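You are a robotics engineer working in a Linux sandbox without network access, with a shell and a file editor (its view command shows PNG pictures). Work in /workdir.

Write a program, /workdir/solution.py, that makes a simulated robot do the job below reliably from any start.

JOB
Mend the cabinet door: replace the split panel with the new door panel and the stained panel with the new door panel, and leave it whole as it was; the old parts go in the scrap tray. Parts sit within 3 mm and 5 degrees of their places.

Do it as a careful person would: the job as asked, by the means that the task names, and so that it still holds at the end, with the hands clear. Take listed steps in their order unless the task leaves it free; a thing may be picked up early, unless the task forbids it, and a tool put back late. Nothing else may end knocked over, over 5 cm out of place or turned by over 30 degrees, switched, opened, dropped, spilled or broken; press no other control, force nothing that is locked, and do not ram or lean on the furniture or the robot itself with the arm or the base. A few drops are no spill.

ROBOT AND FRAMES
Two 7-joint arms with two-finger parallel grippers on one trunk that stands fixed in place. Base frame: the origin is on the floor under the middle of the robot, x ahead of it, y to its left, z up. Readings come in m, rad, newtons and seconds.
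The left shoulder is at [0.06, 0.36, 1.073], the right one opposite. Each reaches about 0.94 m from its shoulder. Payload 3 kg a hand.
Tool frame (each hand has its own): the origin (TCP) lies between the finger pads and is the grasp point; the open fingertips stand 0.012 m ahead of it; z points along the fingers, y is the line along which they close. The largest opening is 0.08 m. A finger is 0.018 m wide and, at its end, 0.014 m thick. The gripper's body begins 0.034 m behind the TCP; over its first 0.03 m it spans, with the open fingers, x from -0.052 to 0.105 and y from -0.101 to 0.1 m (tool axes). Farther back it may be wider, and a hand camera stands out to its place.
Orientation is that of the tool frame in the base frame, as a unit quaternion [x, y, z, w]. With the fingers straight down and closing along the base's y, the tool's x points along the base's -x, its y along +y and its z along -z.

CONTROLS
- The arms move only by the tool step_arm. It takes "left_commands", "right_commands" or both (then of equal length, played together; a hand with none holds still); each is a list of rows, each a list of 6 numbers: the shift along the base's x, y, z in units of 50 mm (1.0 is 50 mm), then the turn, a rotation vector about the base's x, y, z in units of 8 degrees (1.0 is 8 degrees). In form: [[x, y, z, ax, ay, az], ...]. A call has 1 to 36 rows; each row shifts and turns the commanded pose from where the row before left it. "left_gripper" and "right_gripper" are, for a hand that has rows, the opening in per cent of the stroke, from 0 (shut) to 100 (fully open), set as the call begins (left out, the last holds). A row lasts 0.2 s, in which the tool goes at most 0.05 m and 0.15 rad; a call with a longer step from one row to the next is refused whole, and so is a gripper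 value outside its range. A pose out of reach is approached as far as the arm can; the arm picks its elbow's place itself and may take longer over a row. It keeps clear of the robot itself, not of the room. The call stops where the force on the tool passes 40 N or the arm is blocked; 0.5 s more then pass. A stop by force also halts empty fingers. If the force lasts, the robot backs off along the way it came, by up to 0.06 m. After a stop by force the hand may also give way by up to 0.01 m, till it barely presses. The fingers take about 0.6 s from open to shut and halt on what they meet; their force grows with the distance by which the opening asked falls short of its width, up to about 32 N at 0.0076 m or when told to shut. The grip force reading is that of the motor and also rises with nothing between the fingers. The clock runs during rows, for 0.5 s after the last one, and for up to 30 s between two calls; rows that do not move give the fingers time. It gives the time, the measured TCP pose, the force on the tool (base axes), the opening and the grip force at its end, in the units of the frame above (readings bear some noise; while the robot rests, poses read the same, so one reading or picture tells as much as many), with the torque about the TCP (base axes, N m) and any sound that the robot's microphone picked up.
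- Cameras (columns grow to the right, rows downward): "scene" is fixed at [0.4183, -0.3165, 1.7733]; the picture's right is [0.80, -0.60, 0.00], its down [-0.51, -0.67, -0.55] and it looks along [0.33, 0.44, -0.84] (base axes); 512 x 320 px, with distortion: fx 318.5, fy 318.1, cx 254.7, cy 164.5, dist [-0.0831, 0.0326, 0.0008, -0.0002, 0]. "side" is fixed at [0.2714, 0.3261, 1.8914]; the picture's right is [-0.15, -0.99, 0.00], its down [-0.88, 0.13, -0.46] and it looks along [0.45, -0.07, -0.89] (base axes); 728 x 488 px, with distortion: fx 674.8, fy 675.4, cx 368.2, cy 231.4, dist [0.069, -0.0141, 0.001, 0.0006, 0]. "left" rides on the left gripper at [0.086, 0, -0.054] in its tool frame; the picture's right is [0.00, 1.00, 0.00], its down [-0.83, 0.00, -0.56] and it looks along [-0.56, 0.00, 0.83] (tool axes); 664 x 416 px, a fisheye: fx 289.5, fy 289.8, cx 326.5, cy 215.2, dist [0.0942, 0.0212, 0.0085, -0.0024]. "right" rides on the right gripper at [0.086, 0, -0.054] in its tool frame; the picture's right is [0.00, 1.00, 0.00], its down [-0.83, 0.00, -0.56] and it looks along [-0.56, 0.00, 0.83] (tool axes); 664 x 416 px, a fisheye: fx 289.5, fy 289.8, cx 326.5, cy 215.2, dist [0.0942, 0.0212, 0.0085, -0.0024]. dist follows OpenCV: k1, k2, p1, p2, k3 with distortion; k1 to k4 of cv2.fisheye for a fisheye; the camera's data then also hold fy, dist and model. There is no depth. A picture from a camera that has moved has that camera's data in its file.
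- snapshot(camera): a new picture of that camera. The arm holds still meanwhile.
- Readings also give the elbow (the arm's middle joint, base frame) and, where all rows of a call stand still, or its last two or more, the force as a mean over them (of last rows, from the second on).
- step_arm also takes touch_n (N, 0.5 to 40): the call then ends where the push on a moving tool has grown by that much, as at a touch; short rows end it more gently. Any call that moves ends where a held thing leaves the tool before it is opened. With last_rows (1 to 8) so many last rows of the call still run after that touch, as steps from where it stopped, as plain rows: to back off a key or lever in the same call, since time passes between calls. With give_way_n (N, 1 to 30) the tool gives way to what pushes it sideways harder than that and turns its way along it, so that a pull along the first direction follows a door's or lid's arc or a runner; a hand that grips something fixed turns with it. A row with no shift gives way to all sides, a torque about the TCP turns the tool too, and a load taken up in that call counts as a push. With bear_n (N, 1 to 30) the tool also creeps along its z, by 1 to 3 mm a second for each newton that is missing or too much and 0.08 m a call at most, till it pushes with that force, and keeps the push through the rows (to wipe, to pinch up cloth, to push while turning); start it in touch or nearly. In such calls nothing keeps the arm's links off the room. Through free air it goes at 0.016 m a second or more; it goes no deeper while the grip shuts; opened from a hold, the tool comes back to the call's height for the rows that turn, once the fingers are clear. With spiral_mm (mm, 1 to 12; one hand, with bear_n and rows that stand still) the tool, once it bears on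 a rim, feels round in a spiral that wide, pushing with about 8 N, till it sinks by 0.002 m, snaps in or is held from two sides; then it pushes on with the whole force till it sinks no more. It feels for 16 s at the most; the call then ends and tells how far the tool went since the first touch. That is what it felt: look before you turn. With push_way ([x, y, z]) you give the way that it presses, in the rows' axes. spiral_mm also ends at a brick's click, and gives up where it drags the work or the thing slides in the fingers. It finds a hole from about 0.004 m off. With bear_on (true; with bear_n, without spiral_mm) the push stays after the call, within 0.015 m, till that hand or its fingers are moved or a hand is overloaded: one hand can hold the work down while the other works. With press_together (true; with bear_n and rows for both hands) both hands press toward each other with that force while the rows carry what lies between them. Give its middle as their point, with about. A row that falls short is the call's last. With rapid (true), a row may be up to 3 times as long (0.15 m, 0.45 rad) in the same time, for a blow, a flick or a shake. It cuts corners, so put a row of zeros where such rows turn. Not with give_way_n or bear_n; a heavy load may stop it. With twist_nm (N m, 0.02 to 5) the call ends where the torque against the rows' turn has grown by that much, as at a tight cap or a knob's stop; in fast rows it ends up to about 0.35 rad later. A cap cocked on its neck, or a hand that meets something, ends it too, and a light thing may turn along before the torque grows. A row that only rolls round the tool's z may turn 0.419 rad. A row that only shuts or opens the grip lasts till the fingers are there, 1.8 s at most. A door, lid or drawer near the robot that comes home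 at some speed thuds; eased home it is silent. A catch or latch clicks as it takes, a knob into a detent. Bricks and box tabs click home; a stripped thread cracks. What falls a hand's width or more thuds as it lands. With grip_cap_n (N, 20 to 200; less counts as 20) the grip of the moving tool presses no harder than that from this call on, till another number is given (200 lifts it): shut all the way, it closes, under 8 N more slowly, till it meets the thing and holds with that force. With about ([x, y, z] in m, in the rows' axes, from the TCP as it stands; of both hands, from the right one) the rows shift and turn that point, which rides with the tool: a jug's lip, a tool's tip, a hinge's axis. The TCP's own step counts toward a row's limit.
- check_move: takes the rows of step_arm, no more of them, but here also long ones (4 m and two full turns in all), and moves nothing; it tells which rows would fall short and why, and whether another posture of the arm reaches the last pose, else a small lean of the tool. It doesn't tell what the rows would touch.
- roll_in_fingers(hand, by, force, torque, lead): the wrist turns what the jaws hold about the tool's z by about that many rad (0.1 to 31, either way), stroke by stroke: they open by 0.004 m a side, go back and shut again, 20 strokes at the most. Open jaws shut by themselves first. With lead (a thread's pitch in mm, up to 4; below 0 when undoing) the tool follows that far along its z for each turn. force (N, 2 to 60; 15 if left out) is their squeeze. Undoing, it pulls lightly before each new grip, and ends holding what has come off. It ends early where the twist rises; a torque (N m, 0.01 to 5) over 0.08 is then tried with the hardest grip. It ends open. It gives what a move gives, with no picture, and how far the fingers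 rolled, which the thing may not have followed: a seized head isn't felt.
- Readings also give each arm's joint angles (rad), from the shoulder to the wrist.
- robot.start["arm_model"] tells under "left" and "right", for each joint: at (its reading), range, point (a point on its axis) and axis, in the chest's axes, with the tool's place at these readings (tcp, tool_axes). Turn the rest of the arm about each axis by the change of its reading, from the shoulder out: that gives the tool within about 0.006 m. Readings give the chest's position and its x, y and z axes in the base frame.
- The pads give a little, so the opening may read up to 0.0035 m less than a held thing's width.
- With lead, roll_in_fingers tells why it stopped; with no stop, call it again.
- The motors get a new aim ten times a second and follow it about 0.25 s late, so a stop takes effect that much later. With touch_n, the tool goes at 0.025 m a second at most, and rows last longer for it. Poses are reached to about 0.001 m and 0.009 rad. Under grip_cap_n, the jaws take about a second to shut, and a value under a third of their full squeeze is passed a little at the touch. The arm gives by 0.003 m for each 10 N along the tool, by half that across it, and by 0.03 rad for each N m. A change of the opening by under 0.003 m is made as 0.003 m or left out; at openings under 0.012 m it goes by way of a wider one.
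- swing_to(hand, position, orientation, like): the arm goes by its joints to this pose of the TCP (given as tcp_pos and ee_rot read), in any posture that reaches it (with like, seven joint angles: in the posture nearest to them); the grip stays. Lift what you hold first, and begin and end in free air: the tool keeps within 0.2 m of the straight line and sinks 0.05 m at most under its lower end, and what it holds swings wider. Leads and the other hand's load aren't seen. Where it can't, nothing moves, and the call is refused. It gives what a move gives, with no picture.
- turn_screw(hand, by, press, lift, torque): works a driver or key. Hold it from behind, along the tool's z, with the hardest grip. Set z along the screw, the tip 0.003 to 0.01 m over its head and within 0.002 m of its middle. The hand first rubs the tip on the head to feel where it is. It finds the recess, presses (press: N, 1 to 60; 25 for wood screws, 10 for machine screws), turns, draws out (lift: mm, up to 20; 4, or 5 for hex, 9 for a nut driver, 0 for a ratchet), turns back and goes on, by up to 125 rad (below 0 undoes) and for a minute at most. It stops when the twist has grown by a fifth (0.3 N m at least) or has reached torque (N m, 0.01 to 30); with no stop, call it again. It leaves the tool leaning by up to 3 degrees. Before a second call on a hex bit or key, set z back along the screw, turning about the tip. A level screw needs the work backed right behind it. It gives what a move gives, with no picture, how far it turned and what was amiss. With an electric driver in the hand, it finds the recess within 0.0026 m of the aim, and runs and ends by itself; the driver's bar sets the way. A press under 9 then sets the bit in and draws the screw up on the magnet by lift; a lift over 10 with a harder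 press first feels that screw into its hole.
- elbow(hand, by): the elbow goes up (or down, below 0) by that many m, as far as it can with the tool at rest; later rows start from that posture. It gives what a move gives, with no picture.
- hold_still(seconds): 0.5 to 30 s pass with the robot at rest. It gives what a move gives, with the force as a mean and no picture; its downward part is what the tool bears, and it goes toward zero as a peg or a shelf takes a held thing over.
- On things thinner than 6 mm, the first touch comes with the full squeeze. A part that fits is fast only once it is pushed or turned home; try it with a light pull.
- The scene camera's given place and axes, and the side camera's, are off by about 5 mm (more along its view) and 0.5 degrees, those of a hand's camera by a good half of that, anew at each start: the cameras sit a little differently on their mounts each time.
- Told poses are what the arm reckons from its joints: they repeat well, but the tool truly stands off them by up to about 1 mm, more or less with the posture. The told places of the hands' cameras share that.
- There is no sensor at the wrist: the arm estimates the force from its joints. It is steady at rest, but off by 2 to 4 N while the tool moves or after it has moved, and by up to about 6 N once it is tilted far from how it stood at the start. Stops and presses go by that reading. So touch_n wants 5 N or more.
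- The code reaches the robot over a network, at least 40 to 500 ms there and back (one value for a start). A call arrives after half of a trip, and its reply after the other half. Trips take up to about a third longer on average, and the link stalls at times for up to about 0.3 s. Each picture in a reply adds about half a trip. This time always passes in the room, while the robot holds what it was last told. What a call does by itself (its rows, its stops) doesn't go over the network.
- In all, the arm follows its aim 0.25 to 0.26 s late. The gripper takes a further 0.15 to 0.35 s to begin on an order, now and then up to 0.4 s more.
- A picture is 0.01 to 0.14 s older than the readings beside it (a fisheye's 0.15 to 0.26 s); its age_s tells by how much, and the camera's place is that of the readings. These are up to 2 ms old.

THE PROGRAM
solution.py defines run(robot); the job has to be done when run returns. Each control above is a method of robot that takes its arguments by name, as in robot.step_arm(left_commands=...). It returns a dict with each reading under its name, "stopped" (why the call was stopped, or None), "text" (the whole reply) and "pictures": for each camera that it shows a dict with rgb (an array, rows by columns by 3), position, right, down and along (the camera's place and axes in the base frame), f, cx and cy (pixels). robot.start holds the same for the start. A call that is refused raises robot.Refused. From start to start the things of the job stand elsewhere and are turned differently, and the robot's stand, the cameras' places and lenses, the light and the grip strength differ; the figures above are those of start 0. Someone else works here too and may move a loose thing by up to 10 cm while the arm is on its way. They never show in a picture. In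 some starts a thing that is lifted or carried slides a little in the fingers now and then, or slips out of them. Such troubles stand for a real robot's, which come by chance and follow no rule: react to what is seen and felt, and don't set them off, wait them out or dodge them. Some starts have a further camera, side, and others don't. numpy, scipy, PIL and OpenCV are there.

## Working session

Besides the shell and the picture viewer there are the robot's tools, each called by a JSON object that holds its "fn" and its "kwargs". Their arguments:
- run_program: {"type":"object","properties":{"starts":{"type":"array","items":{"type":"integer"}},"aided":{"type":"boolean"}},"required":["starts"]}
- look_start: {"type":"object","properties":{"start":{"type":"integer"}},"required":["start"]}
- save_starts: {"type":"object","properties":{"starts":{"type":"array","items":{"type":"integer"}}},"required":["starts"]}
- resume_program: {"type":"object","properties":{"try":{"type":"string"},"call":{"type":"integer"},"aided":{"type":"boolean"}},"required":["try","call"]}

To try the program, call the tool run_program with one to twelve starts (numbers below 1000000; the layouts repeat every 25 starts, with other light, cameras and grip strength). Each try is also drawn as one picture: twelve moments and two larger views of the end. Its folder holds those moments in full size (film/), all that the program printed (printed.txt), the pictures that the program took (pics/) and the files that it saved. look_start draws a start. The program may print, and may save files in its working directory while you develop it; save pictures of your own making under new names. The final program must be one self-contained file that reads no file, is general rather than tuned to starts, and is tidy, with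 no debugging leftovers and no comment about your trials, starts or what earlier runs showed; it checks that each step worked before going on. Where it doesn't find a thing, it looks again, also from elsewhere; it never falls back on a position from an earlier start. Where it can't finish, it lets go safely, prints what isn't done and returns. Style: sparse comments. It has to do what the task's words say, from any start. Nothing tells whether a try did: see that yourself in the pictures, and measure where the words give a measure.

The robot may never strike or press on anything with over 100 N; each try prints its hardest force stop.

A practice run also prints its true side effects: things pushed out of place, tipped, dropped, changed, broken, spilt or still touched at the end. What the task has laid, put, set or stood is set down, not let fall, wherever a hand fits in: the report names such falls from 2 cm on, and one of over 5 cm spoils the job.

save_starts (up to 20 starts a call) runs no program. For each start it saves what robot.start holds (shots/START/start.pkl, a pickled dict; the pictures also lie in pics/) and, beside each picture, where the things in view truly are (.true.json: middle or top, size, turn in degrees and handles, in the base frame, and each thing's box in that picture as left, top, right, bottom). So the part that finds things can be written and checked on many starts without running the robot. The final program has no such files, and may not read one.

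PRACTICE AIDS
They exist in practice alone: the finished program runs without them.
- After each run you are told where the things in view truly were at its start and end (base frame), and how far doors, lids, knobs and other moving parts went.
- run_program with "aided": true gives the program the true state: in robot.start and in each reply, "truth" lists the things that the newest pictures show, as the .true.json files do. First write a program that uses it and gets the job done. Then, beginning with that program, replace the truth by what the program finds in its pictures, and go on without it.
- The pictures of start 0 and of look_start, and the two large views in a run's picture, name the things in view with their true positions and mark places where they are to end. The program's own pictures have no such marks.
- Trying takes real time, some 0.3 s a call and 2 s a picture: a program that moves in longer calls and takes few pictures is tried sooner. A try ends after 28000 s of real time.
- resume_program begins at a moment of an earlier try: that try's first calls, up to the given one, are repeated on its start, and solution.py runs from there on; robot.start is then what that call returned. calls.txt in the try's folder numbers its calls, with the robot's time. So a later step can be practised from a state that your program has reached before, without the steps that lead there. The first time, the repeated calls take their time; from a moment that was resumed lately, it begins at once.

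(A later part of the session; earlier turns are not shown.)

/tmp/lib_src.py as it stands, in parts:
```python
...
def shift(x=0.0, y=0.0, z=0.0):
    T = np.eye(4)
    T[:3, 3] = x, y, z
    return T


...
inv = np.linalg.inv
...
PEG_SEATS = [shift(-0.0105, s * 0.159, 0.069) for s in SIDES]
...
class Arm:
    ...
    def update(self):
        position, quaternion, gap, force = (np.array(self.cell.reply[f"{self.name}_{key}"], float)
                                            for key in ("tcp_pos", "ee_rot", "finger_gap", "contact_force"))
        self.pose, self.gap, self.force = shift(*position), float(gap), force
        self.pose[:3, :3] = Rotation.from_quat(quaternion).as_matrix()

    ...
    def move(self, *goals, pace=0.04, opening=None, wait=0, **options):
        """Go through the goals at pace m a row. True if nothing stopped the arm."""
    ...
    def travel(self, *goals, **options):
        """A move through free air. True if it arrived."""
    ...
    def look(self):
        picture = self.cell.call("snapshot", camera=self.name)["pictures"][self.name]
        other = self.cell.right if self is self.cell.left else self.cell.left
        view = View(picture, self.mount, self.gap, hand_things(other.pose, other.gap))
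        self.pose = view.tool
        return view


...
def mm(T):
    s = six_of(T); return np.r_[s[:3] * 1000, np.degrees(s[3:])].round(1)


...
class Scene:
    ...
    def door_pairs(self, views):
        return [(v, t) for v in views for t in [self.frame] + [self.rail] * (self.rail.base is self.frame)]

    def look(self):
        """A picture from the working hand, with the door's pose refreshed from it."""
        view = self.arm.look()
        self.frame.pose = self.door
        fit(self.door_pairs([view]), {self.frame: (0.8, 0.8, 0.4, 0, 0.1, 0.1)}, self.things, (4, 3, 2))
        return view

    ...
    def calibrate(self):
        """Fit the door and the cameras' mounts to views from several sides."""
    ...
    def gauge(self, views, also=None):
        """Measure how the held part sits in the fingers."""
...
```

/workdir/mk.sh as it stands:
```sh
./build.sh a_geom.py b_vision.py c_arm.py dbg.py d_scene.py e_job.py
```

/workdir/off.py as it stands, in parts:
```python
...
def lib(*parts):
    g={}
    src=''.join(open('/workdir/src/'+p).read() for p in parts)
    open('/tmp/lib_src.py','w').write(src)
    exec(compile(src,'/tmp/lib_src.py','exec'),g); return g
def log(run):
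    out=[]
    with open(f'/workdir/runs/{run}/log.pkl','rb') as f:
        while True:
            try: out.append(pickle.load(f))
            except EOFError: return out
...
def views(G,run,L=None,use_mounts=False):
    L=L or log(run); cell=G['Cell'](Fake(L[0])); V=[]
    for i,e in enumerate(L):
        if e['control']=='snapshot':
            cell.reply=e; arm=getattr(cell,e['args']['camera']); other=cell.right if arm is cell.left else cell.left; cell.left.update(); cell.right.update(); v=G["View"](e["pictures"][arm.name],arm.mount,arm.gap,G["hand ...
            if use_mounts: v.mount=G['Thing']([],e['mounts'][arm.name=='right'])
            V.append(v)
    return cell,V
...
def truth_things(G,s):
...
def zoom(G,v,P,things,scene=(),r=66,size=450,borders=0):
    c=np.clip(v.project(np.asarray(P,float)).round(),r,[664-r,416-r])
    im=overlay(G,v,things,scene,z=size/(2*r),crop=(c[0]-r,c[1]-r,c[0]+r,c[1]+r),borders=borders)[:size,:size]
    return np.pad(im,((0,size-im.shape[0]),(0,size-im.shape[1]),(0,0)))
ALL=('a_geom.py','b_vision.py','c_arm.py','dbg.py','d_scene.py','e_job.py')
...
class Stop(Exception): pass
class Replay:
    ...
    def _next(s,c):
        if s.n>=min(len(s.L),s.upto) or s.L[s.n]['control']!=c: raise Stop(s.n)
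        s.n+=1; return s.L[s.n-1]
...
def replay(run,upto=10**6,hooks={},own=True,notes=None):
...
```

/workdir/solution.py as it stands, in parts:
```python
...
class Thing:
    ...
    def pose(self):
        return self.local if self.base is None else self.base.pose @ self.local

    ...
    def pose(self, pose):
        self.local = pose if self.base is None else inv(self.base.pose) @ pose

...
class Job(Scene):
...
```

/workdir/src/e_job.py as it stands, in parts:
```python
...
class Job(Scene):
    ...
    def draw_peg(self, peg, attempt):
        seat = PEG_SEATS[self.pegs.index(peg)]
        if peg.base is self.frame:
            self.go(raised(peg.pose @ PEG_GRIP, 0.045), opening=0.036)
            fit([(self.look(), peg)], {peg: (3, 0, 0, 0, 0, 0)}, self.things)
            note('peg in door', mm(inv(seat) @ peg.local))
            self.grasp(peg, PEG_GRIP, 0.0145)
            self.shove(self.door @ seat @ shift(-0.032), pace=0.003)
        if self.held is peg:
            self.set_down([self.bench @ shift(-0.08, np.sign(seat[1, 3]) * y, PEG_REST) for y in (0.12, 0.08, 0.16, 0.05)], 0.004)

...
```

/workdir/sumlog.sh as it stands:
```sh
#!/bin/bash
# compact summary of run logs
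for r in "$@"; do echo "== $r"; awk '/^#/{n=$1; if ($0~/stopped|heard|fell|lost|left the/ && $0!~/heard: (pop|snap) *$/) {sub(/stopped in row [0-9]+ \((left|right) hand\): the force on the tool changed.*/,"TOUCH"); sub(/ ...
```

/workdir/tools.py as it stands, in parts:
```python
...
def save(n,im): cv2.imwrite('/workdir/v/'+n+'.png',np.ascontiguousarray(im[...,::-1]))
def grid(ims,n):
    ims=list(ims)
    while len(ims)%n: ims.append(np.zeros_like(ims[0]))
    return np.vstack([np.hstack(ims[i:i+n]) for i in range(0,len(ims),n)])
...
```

```bash
cd /workdir && cat > events.py <<'E'
"true events in aided runs: slides in the fingers, things moved"
import sys; from off import *
from scipy.spatial.transform import Rotation as Ro
from scipy.optimize import linear_sum_assignment as lsa
def events(run):
    L=log(run); known=[]; prev=None; print('==',run,'%d calls'%len(L))
    for i,e in enumerate(L):
        T=[t for t in e.get('truth') or [] if 'centre' in t]
        if e['control']=='snapshot' and False: continue
        p=np.array(e['left_tcp_pos']); R=Ro.from_quat(e['left_ee_rot']).as_matrix(); holding=e['left_grasp_force']>15
        w='<'.join(x.split(':')[0] for x in e['where'][2:5])
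        for name in set(t['name'] for t in T):
            A=[t for t in T if t['name']==name]; K=[k for k in known if k['name']==name]
            C=np.array([[min(np.linalg.norm(np.array(t['centre'])-k['c']),np.linalg.norm(R.T@(np.array(t['centre'])-p)-k['l']) if k['held'] else 9) for k in K]+[.5]*len(A) for t in A])
            for a,b in zip(*lsa(C)):
                t=A[a]; c=np.array(t['centre']); l=R.T@(c-p)
                if b>=len(K): known.append(dict(name=name,c=c,l=l,held=False,yaw=t['yaw'],n=i)); continue
                k=K[b]; dw=c-k['c']; dl=l-k['l']; near=np.linalg.norm(l)<{'walnut peg':.02}.get(name,.055) and name not in('panelled door frame','panel stand')
                held=holding and (near or k['held']) and np.linalg.norm(l)<.08
                if k['held'] and holding and np.linalg.norm(dl)>.0025: print(' #%d'%(i+1),w,name,'slid',(dl*1000).round(),'gap',e['left_finger_gap'],'at',c)
                elif not k['held'] and not held and (np.linalg.norm(dw)>.004 or abs((t['yaw']-k['yaw']+90)%180-90)>4) and 'scrap' not in w: print(' #%d'%(i+1),w,name,'moved',(dw*1000).round(),t['yaw']-k['yaw'],'since #%d'%(k['n']+1),'to',c)
                k.update(c=c,l=l,held=held,yaw=t['yaw'],n=i)
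for r in sys.argv[1:]: events(r)
E
python3 events.py 013_start{1,2,3,4,5,6} | cut -c1-170;  ./sumlog.sh 013_start3 013_start5 | grep -v "gauge\|marks\|fit_peg:1018"
```

```text
== 013_start1 183 calls
 #67 persist<mend split panel moved [-5.  1. -5.] 0.0 since #66 to [ 0.758 -0.06   0.786]
 #68 persist<mend split panel moved [-4.  1. -5.] 0.0 since #67 to [ 0.754 -0.059  0.781]
 #69 persist<mend split panel moved [  5.  -2. -29.] -1.0 since #68 to [ 0.759 -0.061  0.752]
 #114 persist<mend stained panel moved [-5.  2. -5.] 0.0 since #113 to [ 0.728 -0.15   0.786]
 #115 persist<mend stained panel moved [-4.  1. -5.] 0.0 since #114 to [ 0.724 -0.149  0.781]
 #116 persist<mend stained panel moved [  6.  -2. -29.] -1.0 since #115 to [ 0.73  -0.151  0.752]
== 013_start2 124 calls
 #66 persist<mend split panel moved [-5.  2. -5.] 0.0 since #65 to [ 0.724 -0.043  0.786]
 #67 persist<mend split panel moved [-4.  1. -5.] 0.0 since #66 to [ 0.72  -0.042  0.781]
 #68 persist<mend split panel moved [  6.  -2. -29.] -2.0 since #67 to [ 0.726 -0.044  0.752]
 #98 go<approach<scrap stained panel slid [-0.  1.  5.] gap 0.0113 at [ 0.722 -0.09   0.882]
 #103 persist<mend stained panel moved [-4.  1. -4.] 2.0 since #102 to [ 0.718 -0.095  0.793]
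 #104 persist<mend stained panel moved [-4.  1. -6.] 2.0 since #103 to [ 0.714 -0.094  0.787]
 #105 persist<mend stained panel moved [ -3.  -7. -29.] 8.0 since #104 to [ 0.711 -0.101  0.758]
 #113 fit_panel<persist<mend door panel slid [-22.   1.  28.] gap 0.0048 at [0.742 0.541 0.822]
 #114 go<bring<fit_panel door panel slid [-10.  -0. -13.] gap 0.005 at [0.711 0.263 0.95 ]
== 013_start3 257 calls
 #69 persist<mend split panel moved [-3.  3. -5.] -1.0 since #68 to [ 0.756 -0.035  0.785]
 #70 persist<mend split panel moved [-3.  1. -5.] 0.0 since #69 to [ 0.753 -0.034  0.78 ]
 #71 persist<mend split panel moved [  4.  -6. -28.] 2.0 since #70 to [ 0.757 -0.04   0.752]
 #107 persist<mend stained panel moved [-4.  2. -5.] 0.0 since #106 to [ 0.712 -0.119  0.786]
 #108 persist<mend stained panel moved [-4.  2. -4.] 0.0 since #107 to [ 0.708 -0.117  0.782]
 #109 persist<mend stained panel moved [  6.  -3. -30.] 1.0 since #108 to [ 0.714 -0.12   0.752]
== 013_start4 66 calls
== 013_start5 250 calls
 #72 persist<mend split panel moved [-6. -2. -5.] 0.0 since #71 to [ 0.812 -0.04   0.786]
 #73 persist<mend split panel moved [-3.  0. -5.] 0.0 since #72 to [ 0.809 -0.04   0.781]
 #74 persist<mend split panel moved [  5.   0. -29.] -1.0 since #73 to [ 0.814 -0.04   0.752]
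 #124 persist<mend stained panel moved [-4. -2. -5.] -1.0 since #123 to [0.805 0.013 0.792]
 #125 persist<mend stained panel moved [-4.  0. -5.] -2.0 since #124 to [0.801 0.013 0.787]
 #126 persist<mend stained panel moved [  0.   4. -29.] -1.0 since #125 to [0.801 0.017 0.758]
== 013_start6 59 calls
== 013_start3
#87 feed short 0.9
#125 feed short 1.2
#142 311s shove:837<feed:967<fit_rail:1004 l [0.7096, 0.2901, 0.9391] F [1.5, 2.3, 0.8] g 0.0211 TOUCH
#142 feed short 29.6
#143 MISS fit_rail the part caught on its way in
#152 feed short 0.9
#164 353s shove:837<fit_peg:1019 l [0.6721, 0.4492, 0.9151] F [-0.3, 0.4, 0.5] g 0.0134 TOUCH
#166 357s shove:837<fit_peg:1019 l [0.678, 0.449, 0.9159] F [-1.7, 0.4, -0.6] g 0.0134 TOUCH
#168 360s shove:837<fit_peg:1019 l [0.6705, 0.4482, 0.913] F [-2.1, -0.8, -0.4] g 0.0134 TOUCH
#170 364s shove:837<fit_peg:1019 l [0.672, 0.4493, 0.9149] F [1.0, 0.0, -0.4] g 0.0134 TOUCH
#172 368s shove:837<fit_peg:1019 l [0.6778, 0.4488, 0.9152] F [-0.6, 0.9, -0.1] g 0.0134 TOUCH
#174 373s shove:837<fit_peg:1019 l [0.6782, 0.4487, 0.9155] F [-0.3, 1.0, -1.4] g 0.0134 TOUCH
#176 376s shove:837<fit_peg:1019 l [0.6704, 0.4484, 0.9126] F [-0.5, -0.8, -0.9] g 0.0134 TOUCH
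#177 MISS fit_peg the peg does not enter its hole
#181 383s shove:837<fit_peg:1019 l [0.6726, 0.4479, 0.9159] F [0.3, 0.0, -0.1] g 0.0134 TOUCH
#183 387s shove:837<fit_peg:1019 l [0.6775, 0.4478, 0.9161] F [-1.0, 1.9, -0.2] g 0.0134 TOUCH
#185 391s shove:837<fit_peg:1019 l [0.6716, 0.4472, 0.9154] F [-2.6, 0.7, 1.5] g 0.0134 TOUCH
#187 394s shove:837<fit_peg:1019 l [0.6706, 0.449, 0.9149] F [-0.4, 0.2, -0.1] g 0.0134 TOUCH
#189 398s shove:837<fit_peg:1019 l [0.6712, 0.4467, 0.9152] F [-1.0, 0.1, -0.1] g 0.0134 TOUCH
#191 402s shove:837<fit_peg:1019 l [0.6786, 0.4477, 0.9163] F [-0.5, 0.1, -1.0] g 0.0134 TOUCH
#193 406s shove:837<fit_peg:1019 l [0.6709, 0.4477, 0.9148] F [-1.8, 0.4, 0.3] g 0.0134 TOUCH
#194 MISS fit_peg the peg does not enter its hole
#198 412s shove:837<fit_peg:1019 l [0.6706, 0.4474, 0.9139] F [-0.5, 1.0, -1.0] g 0.0134 TOUCH
#200 417s shove:837<fit_peg:1019 l [0.6778, 0.448, 0.9156] F [-1.2, 0.5, -1.7] g 0.0134 TOUCH
#202 420s shove:837<fit_peg:1019 l [0.6717, 0.4471, 0.9154] F [-0.4, 1.5, 0.4] g 0.0134 TOUCH
#204 424s shove:837<fit_peg:1019 l [0.6723, 0.4479, 0.9151] F [0.6, 0.6, -0.8] g 0.0134 TOUCH
#206 427s shove:837<fit_peg:1019 l [0.6719, 0.4473, 0.9153] F [-0.9, 1.1, -0.6] g 0.0134 TOUCH
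#208 431s shove:837<fit_peg:1019 l [0.6719, 0.4476, 0.916] F [0.6, 0.6, -1.7] g 0.0134 TOUCH
#210 434s shove:837<fit_peg:1019 l [0.6705, 0.4466, 0.9137] F [-0.8, 0.6, -0.8] g 0.0134 TOUCH
#211 MISS fit_peg the peg does not enter its hole
#215 441s shove:837<fit_peg:1019 l [0.6786, 0.4476, 0.9153] F [-0.9, -0.3, 0.6] g 0.0134 TOUCH
#217 446s shove:837<fit_peg:1019 l [0.6782, 0.4476, 0.9155] F [-1.0, 0.6, -0.1] g 0.0134 TOUCH
#219 450s shove:837<fit_peg:1019 l [0.6705, 0.4477, 0.9131] F [-0.7, 0.7, -0.3] g 0.0134 TOUCH
#221 453s shove:837<fit_peg:1019 l [0.6715, 0.4489, 0.9145] F [-1.6, -0.4, 0.0] g 0.0134 TOUCH
#223 456s shove:837<fit_peg:1019 l [0.6719, 0.4473, 0.9148] F [-0.5, 0.6, 0.1] g 0.0134 TOUCH
#225 460s shove:837<fit_peg:1019 l [0.6709, 0.4469, 0.9175] F [0.0, 0.7, 0.7] g 0.0134 TOUCH
#227 463s shove:837<fit_peg:1019 l [0.6707, 0.4473, 0.9117] F [-0.7, 0.4, -0.1] g 0.0134 TOUCH
#228 MISS fit_peg the peg does not enter its hole
#236 peg home [-0.2 0. 0. -0. -0. 0. ]
#248 500s shove:837<fit_peg:1019 l [0.6716, 0.1294, 0.9153] F [-0.2, 1.1, 0.3] g 0.0134 TOUCH
#254 peg home [ 0.8 0. -0. 0. -0. -0. ]
== 013_start5
#19 38s grasp:828<draw_peg:876 l [0.69, 0.4493, 0.9437] F [0.8, 0.4, 0.9] g 0.0359 TOUCH
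#21 MISS draw_peg the fingers missed the part
#88 MISS fit_panel the held part cannot be made out
#93 MISS fit_panel the held part cannot be made out
#98 MISS fit_panel the held part cannot be made out
#106 250s shove:837<feed:967<fit_panel:992 l [0.7117, 0.3928, 0.8751] F [-0.3, -0.7, -0.6] g 0.0115 TOUCH
#106 feed short 0.9
#143 feed short 1.6
#159 376s shove:837<feed:967<fit_rail:1004 l [0.7101, 0.2903, 0.9371] F [1.9, 1.9, -1.0] g 0.0211 TOUCH
#159 feed short 26.7
#160 MISS fit_rail the part caught on its way in
#170 397s shove:837<feed:967<fit_rail:1004 l [0.7106, 0.2901, 0.9396] F [-0.8, 1.7, 0.4] g 0.0211 TOUCH
#170 feed short 29.4
#171 MISS fit_rail the part caught on its way in
#179 feed short 0.5
#191 443s shove:837<fit_peg:1019 l [0.6717, 0.4478, 0.9163] F [0.0, 2.6, -0.4] g 0.0133 TOUCH
#197 peg home [ 0.7 0. 0. -0. 0. -0. ]
#208 478s shove:837<fit_peg:1019 l [0.6789, 0.1302, 0.9155] F [0.0, 0.7, 0.9] g 0.0133 TOUCH
#210 483s shove:837<fit_peg:1019 l [0.6789, 0.1303, 0.9161] F [0.5, 1.0, -1.3] g 0.0133 TOUCH
#212 487s shove:837<fit_peg:1019 l [0.6727, 0.1298, 0.9158] F [-0.2, -0.3, -1.5] g 0.0133 TOUCH
#214 492s shove:837<fit_peg:1019 l [0.6801, 0.1304, 0.9156] F [0.6, -1.2, -0.8] g 0.0133 TOUCH
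#216 496s shove:837<fit_peg:1019 l [0.6732, 0.1299, 0.9158] F [-1.2, 1.3, 1.2] g 0.0133 TOUCH
#218 500s shove:837<fit_peg:1019 l [0.6717, 0.1287, 0.9186] F [-1.0, -0.4, 0.6] g 0.0133 TOUCH
#220 504s shove:837<fit_peg:1019 l [0.6713, 0.1303, 0.9129] F [-1.3, 0.3, -0.2] g 0.0133 TOUCH
#221 MISS fit_peg the peg does not enter its hole
#225 512s shove:837<fit_peg:1019 l [0.6792, 0.1304, 0.9162] F [-1.0, -1.5, -0.5] g 0.0133 TOUCH
#227 517s shove:837<fit_peg:1019 l [0.6794, 0.1304, 0.9166] F [0.3, -0.3, -2.1] g 0.0133 TOUCH
#229 522s shove:837<fit_peg:1019 l [0.679, 0.13, 0.9167] F [-1.3, 0.7, 0.2] g 0.0133 TOUCH
#231 526s shove:837<fit_peg:1019 l [0.6728, 0.1305, 0.9164] F [0.0, -1.7, 0.7] g 0.0133 TOUCH
#233 530s shove:837<fit_peg:1019 l [0.6728, 0.1299, 0.9164] F [-1.2, 0.3, 1.8] g 0.0133 TOUCH
#235 535s shove:837<fit_peg:1019 l [0.679, 0.1303, 0.9169] F [-0.9, -0.8, 0.7] g 0.0133 TOUCH
#237 539s shove:837<fit_peg:1019 l [0.6715, 0.1297, 0.9141] F [-0.7, -1.0, 0.6] g 0.0133 TOUCH
#238 MISS fit_peg the peg does not enter its hole
#246 peg home [ 0.2 -0. -0. -0. -0. -0. ]
```

```bash
cd /workdir && cat >> off.py <<'E'
def state(run,call):
    "the program's belief right after the given call (just before the next one), as a literal"
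    G,J,R=replay(run,upto=call)
    A=[J.frame,J.rail,*J.pegs,*J.panels,J.tray,J.stand,*J.spares]
    ix=lambda b: None if b is None else 'arm' if b is J.arm else [i for i,t in enumerate(A) if t is b][0]
    return dict(things=[(t.local.tolist(),ix(t.base)) for t in A],door=J.door.tolist(),held=ix(J.held),
                mounts=[a.mount.pose.tolist() for a in (J.arm,J.eye)])
E
cat > exp.py <<'E'
"exp.py RUN CALL file : solution.py = the library + the belief at that call + the experiment's body(job)"
import sys,subprocess; from off import *
run,call,f=sys.argv[1],int(sys.argv[2]),sys.argv[3]
S=state(run,call); subprocess.run('./mk.sh',shell=True)
open('solution.py','a').write('\nSTATE = %r\n'%S+'''
def run(robot):
    J = Job(robot)
    A=[J.frame,J.rail,*J.pegs,*J.panels,J.tray,J.stand,*J.spares]
    get=lambda i: None if i is None else J.arm if i=='arm' else A[i]
    for t,(l,b) in zip(A,STATE['things']): t.local,t.base=np.array(l),get(b)
    J.door=np.array(STATE['door']); J.held=get(STATE['held']); J.things+=[J.tray,J.stand]+J.spares
    for a,m in zip((J.arm,J.eye),STATE['mounts']): a.mount.pose=np.array(m)
    body(J)
'''+open(f).read())
E
grep -n "^#16[0-4]\|^#15[5-9]" runs/013_start3/log.txt | cut -c1-130; sed -n 160,164p runs/013_start3/calls.txt | cut -c1-100
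```

```text
148:#155 339s travel:546<go:659<approach:753 l [0.6194, 0.4107, 0.8019] F [0.6, -0.2, 0.1] g 0.0358
149:#157 341s travel:546<grasp:827<fit_peg:1011 l [0.6204, 0.4078, 0.7821] F [0.3, 0.3, 0.3] g 0.0358
150:#158 343s grasp:828<fit_peg:1011<persist:816 l [0.62, 0.4077, 0.7523] F [-0.3, 0.5, 2.7] g 0.0358
151:#159 345s grip:555<grasp:828<fit_peg:1011 l [0.6202, 0.4078, 0.7523] F [0.5, 1.0, 2.6] g 0.0134
152:#160 346s shove:837<fit_peg:1012<persist:816 l [0.6199, 0.409, 0.7719] F [0.3, 0.6, -0.7] g 0.0134
153:#161 349s travel:546<go:659<bring:842 l [0.6526, 0.4494, 0.9152] F [-0.1, 0.7, -0.1] g 0.0134
155:#163 351s travel:546<fit_peg:1018<persist:816 l [0.6646, 0.4492, 0.9142] F [-0.2, 1.2, 0.6] g 0.0134
156:#164 353s shove:837<fit_peg:1019<persist:816 l [0.6721, 0.4492, 0.9151] F [-0.3, 0.4, 0.5] g 0.0134 stopped in row 8 (left han
160 346.5 s step_arm
161 349.0 s step_arm
162 349.2 s snapshot
163 350.6 s step_arm
164 352.8 s step_arm
```

```bash
cd /workdir && mkdir -p ex && cat > ex/peg1.py <<'E'
def body(J):
    arm, peg = J.arm, J.held
    hole = J.frame.pose @ PEG_SEATS[0]
    out = lambda *a: print(*a, file=open('out.txt', 'a'))
    out('hole', mm(hole), 'in hand', mm(peg.local))
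    T = lambda x, y=0, z=0: hole @ shift(x, y, z) @ inv(peg.local)
    arm.move(T(-0.03), wait=1)
    out('res', mm(arm.pose @ inv(arm.aim))[3:], ((arm.pose - arm.aim)[:3, 3] * 1000).round(1))
    for y, z in (0.5, 0), (1, 0), (1, 0.5), (1, 1), (0, 1), (0, 0), (-0.5, 0), (-0.5, -0.5), (0, 0), (0, 0):
        arm.move(T(-0.03, y / 1000, z / 1000), wait=1)
        out((y, z), 'res', ((arm.pose - arm.aim)[:3, 3] * 1000).round(1))
    for y, z in (0, 0), (1.2, 0), (-1.2, 0), (0, 1.2), (0, -1.2), (0, 2):
        y, z = y / 1000, z / 1000
        arm.move(T(-0.024, y, z), wait=1, pace=0.005)
        r0 = ((arm.pose - arm.aim)[:3, 3] * 1000).round(1)
        row = []
        for x0, x1 in (-0.023, -0.016), (-0.016, -0.009):
            xs = np.linspace(x0, x1, 17)[1:]
            ok = arm.move(*[T(x, y + 0.0012 * np.cos(k * np.pi / 4), z + 0.0012 * np.sin(k * np.pi / 4)) for k, x in enumerate(xs)], pace=0.005, touch_n=12)
            row += [ok, mm(inv(hole) @ arm.pose @ peg.local)[:3], arm.force]
            if not ok: break
        out((y, z), r0, *row)
        arm.move(T(-0.028, y, z), pace=0.004, wait=1)
        J.gauge([J.look()])
        out('   in hand', mm(peg.local), 'frame', mm(inv(J.door) @ J.frame.pose))
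E
python3 exp.py 013_start3 162 ex/peg1.py
```

```text
replay ended Stop(162)
```

{"fn": "resume_program", "kwargs": {"try": "013_start3", "call": 162, "aided": true}}

```text
start 3: the program ran to its end; ended at 426 s after 41 calls; force stops 0; side effects: door peg1 is still touched; picture: runs/014_start3/film.png
truly, at the start (base frame, m): door rail middle [0.71, 0.29, 0.911], turned -90.0 degrees; door panel middle [0.685, 0.587, 0.802], turned -69.0 degrees; door panel middle [0.741, 0.609, 0.802], turned -69.0 degrees; door panel middle [0.71, 0.189, 0.841], turned -90.0 degrees; walnut peg middle [0.7, 0.449, 0.911], turned -90.0 degrees; walnut peg middle [0.7, 0.131, 0.911], turned -90.0 degrees; split panel middle [0.71, 0.391, 0.841], turned -90.0 degrees; stained panel middle [0.71, 0.29, 0.841], turned -90.0 degrees; scrap tray inside top [0.712, -0.067, 0.746], turned -117.0 degrees; scrap tray middle [0.712, -0.067, 0.757], turned -117.0 degrees; panelled door frame middle [0.71, 0.29, 0.842], turned -90.0 degrees
truly, at the end (base frame, m): door rail middle [0.71, 0.29, 0.911], turned -90.0 degrees; door panel middle [0.71, 0.391, 0.841], turned -90.0 degrees; door panel middle [0.71, 0.29, 0.841], turned -90.0 degrees; door panel middle [0.71, 0.189, 0.841], turned -90.0 degrees; walnut peg middle [0.671, 0.449, 0.912], turned -90.0 degrees; walnut peg middle [0.629, 0.173, 0.747], turned -90.0 degrees; split panel middle [0.757, -0.04, 0.752], turned 63.0 degrees; stained panel middle [0.714, -0.12, 0.752], turned -117.0 degrees; scrap tray inside top [0.712, -0.067, 0.746], turned -117.0 degrees; panelled door frame middle [0.71, 0.29, 0.842], turned -90.0 degrees; panel stand middle [0.713, 0.598, 0.764], turned -69.0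 degrees
```

```bash
cd /workdir && sed 's/  */ /g' runs/014_start3/out.txt; grep gauge runs/014_start3/log.txt
```

```text
hole [699.7 448.8 909.6 0. 0. -0.1] in hand [ -10.3 0.2 5.2 -0.3 -179.4 0. ]
res [-0.2 0. -0.1] [-0.1 -0. -0.2]
(0.5, 0) res [-0.1 -0.5 -0.1]
(1, 0) res [ 0.2 0.1 -0.3]
(1, 0.5) res [ 0.1 -0. -0.7]
(1, 1) res [ 0.1 0.1 -0. ]
(0, 1) res [-0. -0.6 -0. ]
(0, 0) res [ 0.1 -0.3 -0.4]
(-0.5, 0) res [ 0.1 0.2 -0.2]
(-0.5, -0.5) res [0.1 0.2 0.2]
(0, 0) res [ 0.1 -0.3 -0.3]
(0, 0) res [ 0.1 -0.3 -0.3]
(0.0, 0.0) [-0.1 -0.6 0.2] True [-16.6 -0.2 0.8] [-1. 0.5 3.2] True [-11.1 0.2 0.7] [-6. -0.8 4.8]
 in hand [-10.4 0.2 5.1 0.3 179.6 -0. ] frame [ 0.4 -0.5 0.3 0. 0. 0. ]
(0.0012, 0.0) [-1.5 -0.7 -0.4] True [-18.1 0.8 0.5] [-0.7 -1. 2.6] True [-12. 0.5 0.7] [-4. 0.1 3.1]
 in hand [-10.5 0.2 4.9 0.1 179. -0. ] frame [ 0.3 -0.1 0.2 0. 0. -0. ]
(-0.0012, 0.0) [-2.4 -0.7 -0. ] True [-19.3 -0.9 -0.1] [-1.5 0.4 0. ] False [-17.4 -0.6 0.7] [-1.1 2. -1.4]
 in hand [-11.1 0.2 5.3 0.1 178.6 -0. ] frame [-0.1 -0. 0.3 -0. 0.1 -0. ]
(0.0, 0.0012) [ 0.4 -0. -0.7] True [-16.4 0.4 0.2] [ 0.1 -1.5 0.2] True [-10.7 0.3 0.6] [-5.1 -0.5 2.5]
 in hand [-10.5 0.2 5. -0.1 178.6 -0. ] frame [ 0.1 -0. 0.2 -0. 0. -0. ]
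(0.0, -0.0012) [-0.8 -0.1 -0.7] True [-17.8 -0.6 -0.2] [-3.2 -2.1 4.2] False [-17.6 -0.3 -1.1] [-0.8 0.4 0.9]
 in hand [-10.4 0.2 4.2 -0.1 176. -0. ] frame [ 0.2 -0.1 0.3 -0. 0. -0. ]
(0.0, 0.002) [ 0.5 -0.2 -1.2] True [-16.1 0.1 0.6] [ 0.4 0. -0.4] True [-10.7 0.1 0.9] [-4.3 -2.5 2. ]
 in hand [-10.1 0.2 4. -0.1 176. -0. ] frame [ 0.1 -0.1 0.2 0. 0. -0. ]
gauge 0.75 1 [ 0.1 -0.   0.1  0.  -1.  -0. ]
gauge 0.75 1 [ 0.1 -0.   0.2 -0.  -0.6 -0.1]
gauge 0.73 2 [ 0.6  0.  -0.4 -0.  -0.4 -0. ]
gauge 0.71 1 [-0.5 -0.   0.3 -0.   0.1 -0.1]
gauge 0.73 1 [-0.1  0.1  0.8  0.  -2.7 -0.1]
gauge 0.69 9 [-0.3  0.   0.2  0.   0.1  0. ]
```

```bash
cd /workdir && grep -h "^marks" runs/01[23]_start*/log.txt | sed 's/.*door//; s/  */ /g'; grep -h "peg in door" runs/01[23]_start*/log.txt | awk '{printf "%s ", $0}' | sed 's/peg in door//g; s/  */ /g; s/ 0\. //g' | cut -c1-400; echo; cat > /tmp/t20.py <<'E'
import sys,time; sys.path.insert(0,'/workdir')
from off import *
from scipy.spatial.transform import Rotation as Ro
for run in ['013_start3','013_start5']:
    L=log(run); D={}
    for i,e in enumerate(L):
        if e['left_grasp_force']>15 and e['left_finger_gap']>.013 and e['left_finger_gap']<.015 and any('fit_peg' in w for w in e['where']):
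            p=np.array(e['left_tcp_pos'])
            for t in e['truth']:
                if t['name']=='walnut peg' and np.linalg.norm(t['centre']-p)<.02 and p[2]>.9: D.setdefault(round(p[1],1),[]).append((t['centre']-p)*1000)
    for k,v in D.items(): print(run,k,len(v),np.mean(v[:8],0).round(2),np.mean(v[-8:],0).round(2))
    def g(G,J,R,o,views):
        r=o(views)
        if J.held.solids is G['PEG'] and J.arm.pose[2,3]>.9: print(R.n,round(r,2),((J.held.pose[:3,3]+J.held.pose[:3,0]*.0005-J.arm.pose[:3,3])*1000).round(1),'tip',((J.held.pose[:3,3]+J.held.pose[:3,0]*.02-J.arm.pose[:3,3])*1000).round(1),'hole z',round(1000*(J.frame.pose@G['PEG_SEATS'][0])[2,3],1))
        return r
    replay(run,hooks={'gauge':g})
E
python3 /tmp/t20.py
```

```text
 [710. 289.9 841.1 0. 0. -0.1] mounts [-0.5 -3. 6.9 0.1 0. -0.1] [ 1. -2.9 1.7 -1. 0.4 0.3]
 [709.8 289.2 840.6 0. 0. 0.3] mounts [ 3.6 -1.6 8.7 -0.1 -0.4 -0. ] [ 0.8 1.1 1.7 -1. 0.1 0.2]
 [709.6 290.2 840.2 0. 0. -0. ] mounts [ 1.5 -0.5 -0.6 -0.3 -0.2 -0.4] [-2.3 1. -2.1 -0.5 0.5 0.2]
 [709.4 289.8 840.4 0. 0. -0.1] mounts [ 2. 2.9 0.9 -0.1 0. 0.1] [-1.1 -0.9 0.8 -1. 0.4 0.1]
 [710.5 240.9 840.5 0. 0. -0. ] mounts [ 0.9 -0.6 -4.6 -0.1 0.4 0.2] [ 1. 1.8 -1.5 0.1 0.1 -0.1]
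 [710.3 290.1 841.2 0. 0. -0. ] mounts [-1.2 -0.3 6.9 0.4 -0. -0.1] [-1.8 -1.5 1.1 -0.8 0.2 0.2]
 [710.3 291.1 840.7 0. 0. -0.1] mounts [ 1.3 -0.6 0.6 -0.1 -0.1 -0.1] [-1.8 0.8 2.1 -0.9 0.7 0.4]
 [ 0.60. -0. -0.] [ 0.60. -0.0. ] [0.20.0.] [ 1.20. -0. -0.] [ 0.5-0.-0.] [ 0.4 -0. -0.-0. -0. ] [ 0.6-0. -0. -0.] [ 0.7 -0.-0. -0.] [ 0.7 -0. -0. -0.-0. ] [ 0.5 -0. -0. -0.-0. ] [ 0.3 -0.-0.0. ] [ 0.60.0. -0. ] [ 0.60. -0.-0. ] [ 0.4 -0. -0.0. -0. ] [ 0.5-0.0. -0. ] [ 0.5-0.0. -0. ] 

013_start3 0.4 74 [10.58  0.2  -4.36] [10.34  0.06 -4.35]
013_start3 0.1 8 [ 1.09e+01  1.00e-02 -4.77e+00] [ 1.09e+01  1.00e-02 -4.77e+00]
162 0.75 [10.8  0.2 -5.2] tip [30.3  0.1 -5.3] hole z 909.6
179 0.73 [11.6  0.1 -5.4] tip [31.1  0.1 -4.7] hole z 909.6
196 0.75 [11.1  0.1 -5.5] tip [30.6 -0.  -5.8] hole z 909.8
213 0.73 [10.8  0.2 -5.2] tip [30.3  0.2 -5.4] hole z 909.6
230 0.69 [12.6  0.1 -6.3] tip [32.1  0.  -5.6] hole z 909.6
246 0.75 [11.1  0.2 -5.4] tip [30.6  0.2 -5.4] hole z 909.4
013_start5 0.4 8 [10.81 -0.45 -4.97] [10.81 -0.45 -4.97]
013_start5 0.1 40 [ 9.9  -0.2  -4.89] [ 9.78  0.03 -5.1 ]
189 0.71 [11.8  0.3 -6. ] tip [31.3  0.5 -5.8] hole z 910.5
206 0.68 [ 9.8  0.3 -5.4] tip [29.3  0.2 -5.5] hole z 910.6
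223 0.73 [ 9.9  0.4 -5.3] tip [29.4  0.4 -5.2] hole z 910.7
240 0.72 [12.   0.4 -6.9] tip [31.5  0.4 -6.6] hole z 910.6
```

```bash
cd /workdir && cat > ex/peg2.py <<'E'
def body(J):
    arm, peg = J.arm, J.held
    hole = J.frame.pose @ PEG_SEATS[0] @ shift(0, 0.0003, 0.0009)
    out = lambda *a: print(*a, file=open('out.txt', 'a'))
    T = lambda x, y=0, z=0: hole @ shift(x, y, z) @ inv(peg.local)
    for y, z in (0, 0), (0, -2), (-2, 0), (2, 2), (-2, -2), (0, 3):
        y, z = y / 1000, z / 1000
        arm.travel(T(-0.022, y, z), pace=0.005)
        t0 = arm.cell.reply['clock']
        arm.move(wait=2, bear_n=9, spiral_mm=4, push_way=[1, 0, 0])
        out((y, z), mm(inv(hole) @ arm.pose @ peg.local)[:3], arm.force, round(arm.cell.reply['clock'] - t0, 1), [l for l in arm.cell.reply['text'].split('\n') if not l.startswith(('left', 'right', 'chest', 'clock'))])
        arm.aim = arm.pose
        arm.move(arm.pose @ shift(x=-0.0 + (inv(hole) @ arm.pose @ peg.local)[0, 3] + 0.028), pace=0.004, wait=1)
        J.gauge([J.look()])
        out('   in hand', mm(peg.local), 'frame', mm(inv(J.door) @ J.frame.pose))
E
python3 exp.py 013_start3 162 ex/peg2.py
```

```text
replay ended Stop(162)
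```

{"fn": "resume_program", "kwargs": {"try": "013_start3", "call": 162}}

```text
start 3: the program ran to its end; ended at 417 s after 24 calls; force stops 0; side effects: door peg1 is still touched; picture: runs/015_start3/film.png
truly, at the start (base frame, m): door rail middle [0.71, 0.29, 0.911], turned -90.0 degrees; door panel middle [0.685, 0.587, 0.802], turned -69.0 degrees; door panel middle [0.741, 0.609, 0.802], turned -69.0 degrees; door panel middle [0.71, 0.189, 0.841], turned -90.0 degrees; walnut peg middle [0.7, 0.449, 0.911], turned -90.0 degrees; walnut peg middle [0.7, 0.131, 0.911], turned -90.0 degrees; split panel middle [0.71, 0.391, 0.841], turned -90.0 degrees; stained panel middle [0.71, 0.29, 0.841], turned -90.0 degrees; scrap tray inside top [0.712, -0.067, 0.746], turned -117.0 degrees; scrap tray middle [0.712, -0.067, 0.757], turned -117.0 degrees; panelled door frame middle [0.71, 0.29, 0.842], turned -90.0 degrees
truly, at the end (base frame, m): door rail middle [0.71, 0.291, 0.911], turned -90.0 degrees; door panel middle [0.71, 0.392, 0.841], turned -90.0 degrees; door panel middle [0.71, 0.291, 0.841], turned -90.0 degrees; door panel middle [0.711, 0.19, 0.841], turned -90.0 degrees; walnut peg middle [0.672, 0.45, 0.914], turned -91.0 degrees; walnut peg middle [0.629, 0.173, 0.747], turned -90.0 degrees; split panel middle [0.757, -0.04, 0.752], turned 63.0 degrees; stained panel middle [0.714, -0.12, 0.752], turned -117.0 degrees; scrap tray inside top [0.712, -0.067, 0.746], turned -117.0 degrees; panelled door frame middle [0.71, 0.291, 0.842], turned -90.0 degrees; panel stand middle [0.713, 0.598, 0.764], turned -69.0 degrees
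```

```bash
cd /workdir && sed 's/  */ /g' runs/015_start3/out.txt | cut -c1-330
```

```text
(0.0, 0.0) [-4.1 0. 0.4] [-1.1 -0.2 0.6] 4.8 ['the left tool went since the first touch: [0.0076, 0.0001, 0.0002]', 'stopped in row 2 (left hand): it sank and bears again, or is held from two sides; the commanded pose is now the measured one']
 in hand [ -9.1 0.2 4.1 -0.3 -178.1 0.1] frame [ 0.2 0. 0.2 0. 0. -0. ]
(0.0, -0.002) [-5.2 0.2 0.9] [-1.3 0.7 -0.1] 6.3 ['the left tool went since the first touch: [0.0149, 0.0004, 0.0033]', 'stopped in row 2 (left hand): it sank and bears again, or is held from two sides; the commanded pose is now the measured one']
 in hand [-11.5 0.3 4.4 0.5 169.7 -0. ] frame [ 0.2 -0. 0.2 0. 0. -0. ]
(-0.002, 0.0) [-11.5 0.7 3.1] [-1.4 1.2 -0.2] 11.5 ['the left tool went since the first touch: [0.006, 0.0029, 0.0033]', 'stopped in row 2 (left hand): it sank and bears again, or is held from two sides; the commanded pose is now the measured one']
 in hand [-10.8 0.3 5.5 0.4 176.4 0. ] frame [ 0.1 0.4 -0. 0. 0. 0. ]
(0.002, 0.002) [-2.9 0.6 -1.6] [-2.5 0.3 -0.2] 7.7 ['the left tool went since the first touch: [0.0148, -0.0017, -0.0034]', 'stopped in row 2 (left hand): it sank and bears again, or is held from two sides; the commanded pose is now the measured one']
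 in hand [-10.2 0.2 4.5 0.3 174. -0. ] frame [ 0.4 0.4 0.1 -0. -0. 0. ]
(-0.002, -0.002) [-3.4 -0. -0.5] [-1.3 1.4 -1.1] 6.5 ['the left tool went since the first touch: [0.0145, 0.002, 0.002]', 'stopped in row 2 (left hand): it sank and bears again, or is held from two sides; the commanded pose is now the measured one']
 in hand [ -9.7 0.2 4.3 0.2 174.1 -0. ] frame [0.4 0.2 0. 0. 0. 0. ]
(0.0, 0.003) [-3.8 1. -0.2] [-0.5 -0.7 0.5] 8.0 ['the left tool went since the first touch: [0.0143, 0.001, -0.0035]', 'stopped in row 2 (left hand): it sank and bears again, or is held from two sides; the commanded pose is now the measured one']
 in hand [ -9.4 0.2 4.2 0.2 173.6 -0. ] frame [ 0.4 1. -0. 0. 0. 0. ]
```

```bash
cd /workdir && grep -c "heard: snap" runs/013_start[35]/log.txt; cat > /tmp/t21.py <<'E'
import sys,time; sys.path.insert(0,'/workdir')
from off import *
import off
def bevel(G,solids,b):
    out=[]
    for s in solids:
        lo,hi=s.corners.min(0),s.corners.max(0); c=[]
        bb=min(b,0.4*(hi-lo).min())
        for k in range(3):
            d=np.full(3,bb); d[k]=0
            c.append(G['lattice'](*zip(lo+d,hi-d)))
        out.append(G['Solid'](np.concatenate(c),s.colour))
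    return out
def shrink(G,solids,b,top):
    out=[]
    for s in solids:
        lo,hi=s.corners.min(0).copy(),s.corners.max(0).copy()
        if hi[2]>0: hi[2]-=top
        if lo[0]<-.01: lo[0]+=b
        if hi[0]>.01: hi[0]-=b
        out.append(G['Solid'](G['lattice'](*zip(lo,hi)),s.colour))
    return out
runs=['012_start0']+['013_start%d'%i for i in range(1,7)]
LL={r:log(r)[:20] for r in runs}; off.log=lambda r: LL[r]
for name,f in [('plain',lambda G,s:s),('top.5',lambda G,s:shrink(G,s,0,.0005)),('x.4',lambda G,s:shrink(G,s,.0004,0)),('x.4top.5',lambda G,s:shrink(G,s,.0004,.0005)),('x.4top1',lambda G,s:shrink(G,s,.0004,.001))]:
    E=[];S=[]
    for r in runs:
        G=lib(*ALL); G['Cell'].call=G['_call']; G['note']=lambda *a:None
        G['FRAME'][:]=f(G,G['FRAME']); G['RAIL'][:]=f(G,G['RAIL'])
        R=Replay(r); J=G['Job'](R); V=J.calibrate()
        t=G['fit'](J.door_pairs(V[:-1]),{J.frame:(0,)*6},J.things,(2,))
        D=truth_things(G,int(r.split('start')[1]))['frame'].pose
        E.append(G['mm'](np.linalg.inv(D)@J.door)[:3]); S.append(G['share'](t))
    print(name,np.mean(E,0).round(2),np.std(E,0).round(2),np.mean(S).round(3))
E
python3 /tmp/t21.py
```

```text
runs/013_start3/log.txt:2
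runs/013_start5/log.txt:2
plain [-0.01  0.17 -1.33] [0.38 0.6  0.34] 0.943Traceback (most recent call last):
  File "/tmp/t21.py", line 30, in <module>
    R=Replay(r); J=G['Job'](R); V=J.calibrate()
                                  ~~~~~~~~~~~^^
  File "/tmp/lib_src.py", line 704, in calibrate
    self.go(self.door @ place)
    ~~~~~~~^^^^^^^^^^^^^^^^^^^
  File "/tmp/lib_src.py", line 659, in go
    arrived = arm.travel(*path, opening=opening)
  File "/tmp/lib_src.py", line 546, in travel
    if not self.move(*goals, wait=1, **options):
           ~~~~~~~~~^^^^^^^^^^^^^^^^^^^^^^^^^^^
  File "/tmp/lib_src.py", line 535, in move
    stopped = self.cell.call("step_arm", **{f"{self.name}_commands": part.tolist()}, **options)["stopped"]
              ~~~~~~~~~~~~~~^^^^^^^^^^^^^^^^^^^^^^^^^^^^^^^^^^^^^^^^^^^^^^^^^^^^^^^^^^^^^^^^^^^
  File "/tmp/lib_src.py", line 573, in call
    self.reply = {**self.reply, **getattr(self.robot, control)(**arguments)}
                                  ~~~~~~~~~~~~~~~~~~~~~~~~~~~~^^^^^^^^^^^^^
  File "/workdir/off.py", line 80, in step_arm
    def step_arm(s,**a): return s._next('step_arm')
                                ~~~~~~~^^^^^^^^^^^^
  File "/workdir/off.py", line 78, in _next
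    if s.n>=min(len(s.L),s.upto) or s.L[s.n]['control']!=c: raise Stop(s.n)
                                                            ^^^^^^^^^^^^^^^
off.Stop: 6
```

```bash
cd /workdir && python3 - <<'E'
s=open('off.py').read()
s=s.replace("""        if s.n>=min(len(s.L),s.upto) or s.L[s.n]['control']!=c: raise Stop(s.n)
""","""        if s.n>=min(len(s.L),s.upto): raise Stop(s.n)
        if s.L[s.n]['control']!=c:
            if c=='step_arm': return s.L[s.n-1]
            s.n+=1; return s._next(c)
""")
open('off.py','w').write(s)
E
python3 /tmp/t21.py
```

```text
plain [-0.01  0.17 -1.33] [0.38 0.6  0.34] 0.943
top.5 [-0.01  0.14 -0.94] [0.34 0.61 0.35] 0.945
x.4 [-0.16  0.16 -0.91] [0.38 0.56 0.29] 0.931
x.4top.5 [-0.19  0.14 -0.49] [0.39 0.57 0.31] 0.929
x.4top1 [-0.26  0.16  0.1 ] [0.37 0.56 0.3 ] 0.918
```

```bash
cd /workdir && cat > /tmp/t18.py <<'E'
import sys,time; sys.path.insert(0,'/workdir')
from off import *
ims=[]
def g(G,J,R,o,views):
    r=o(views)
    if J.held.solids is G['PANEL'] and len(views)==2:
        t=G['fit']([(v,J.held) for v in views],{J.held:(0,)*6},J.things,(2,))
        print(R.n,round(r,2),t.tolist(),end=' | ')
        if t[1,0]/t[1,1]<.62 and len(ims)<6: ims.append(zoom(G,views[1],J.held.pose[:3,3],[J.held],J.things,r=75,size=450,borders=3))
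    return r
for r in ['013_start5','013_start1','013_start6','013_start2','013_start3']: replay(r,hooks={'gauge':g},upto=140)
save('a',grid(ims,3))
E
python3 /tmp/t18.py
```

```text
65 0.52 [[46, 92], [70, 125]] | 88 0.4 [[45, 100], [48, 126]] | 93 0.4 [[48, 104], [48, 126]] | 98 0.38 [[46, 101], [40, 127]] | 103 0.42 [[35, 102], [57, 121]] | 118 0.62 [[44, 102], [101, 125]] | 140 0.59 [[49, 106], [89, 119]] | replay ended Stop(140)
59 0.54 [[49, 86], [72, 125]] | 82 0.43 [[49, 94], [50, 126]] | 90 0.49 [[50, 92], [63, 126]] | 108 0.62 [[38, 97], [107, 125]] | 129 0.6 [[32, 87], [97, 120]] | replay ended Stop(140)
59 0.45 [[44, 98], [61, 125]] | replay ended Trouble('the scrap tray is out of reach')
59 0.53 [[40, 83], [76, 125]] | 81 0.5 [[43, 96], [71, 125]] | 97 0.63 [[50, 108], [101, 125]] | replay ended Trouble(Miss('the arm did not get where it was sent'))
61 0.43 [[38, 88], [57, 124]] | 84 0.41 [[42, 106], [55, 126]] | 101 0.62 [[58, 110], [95, 125]] | 122 0.57 [[50, 99], [83, 125]] | replay ended Stop(140)
```

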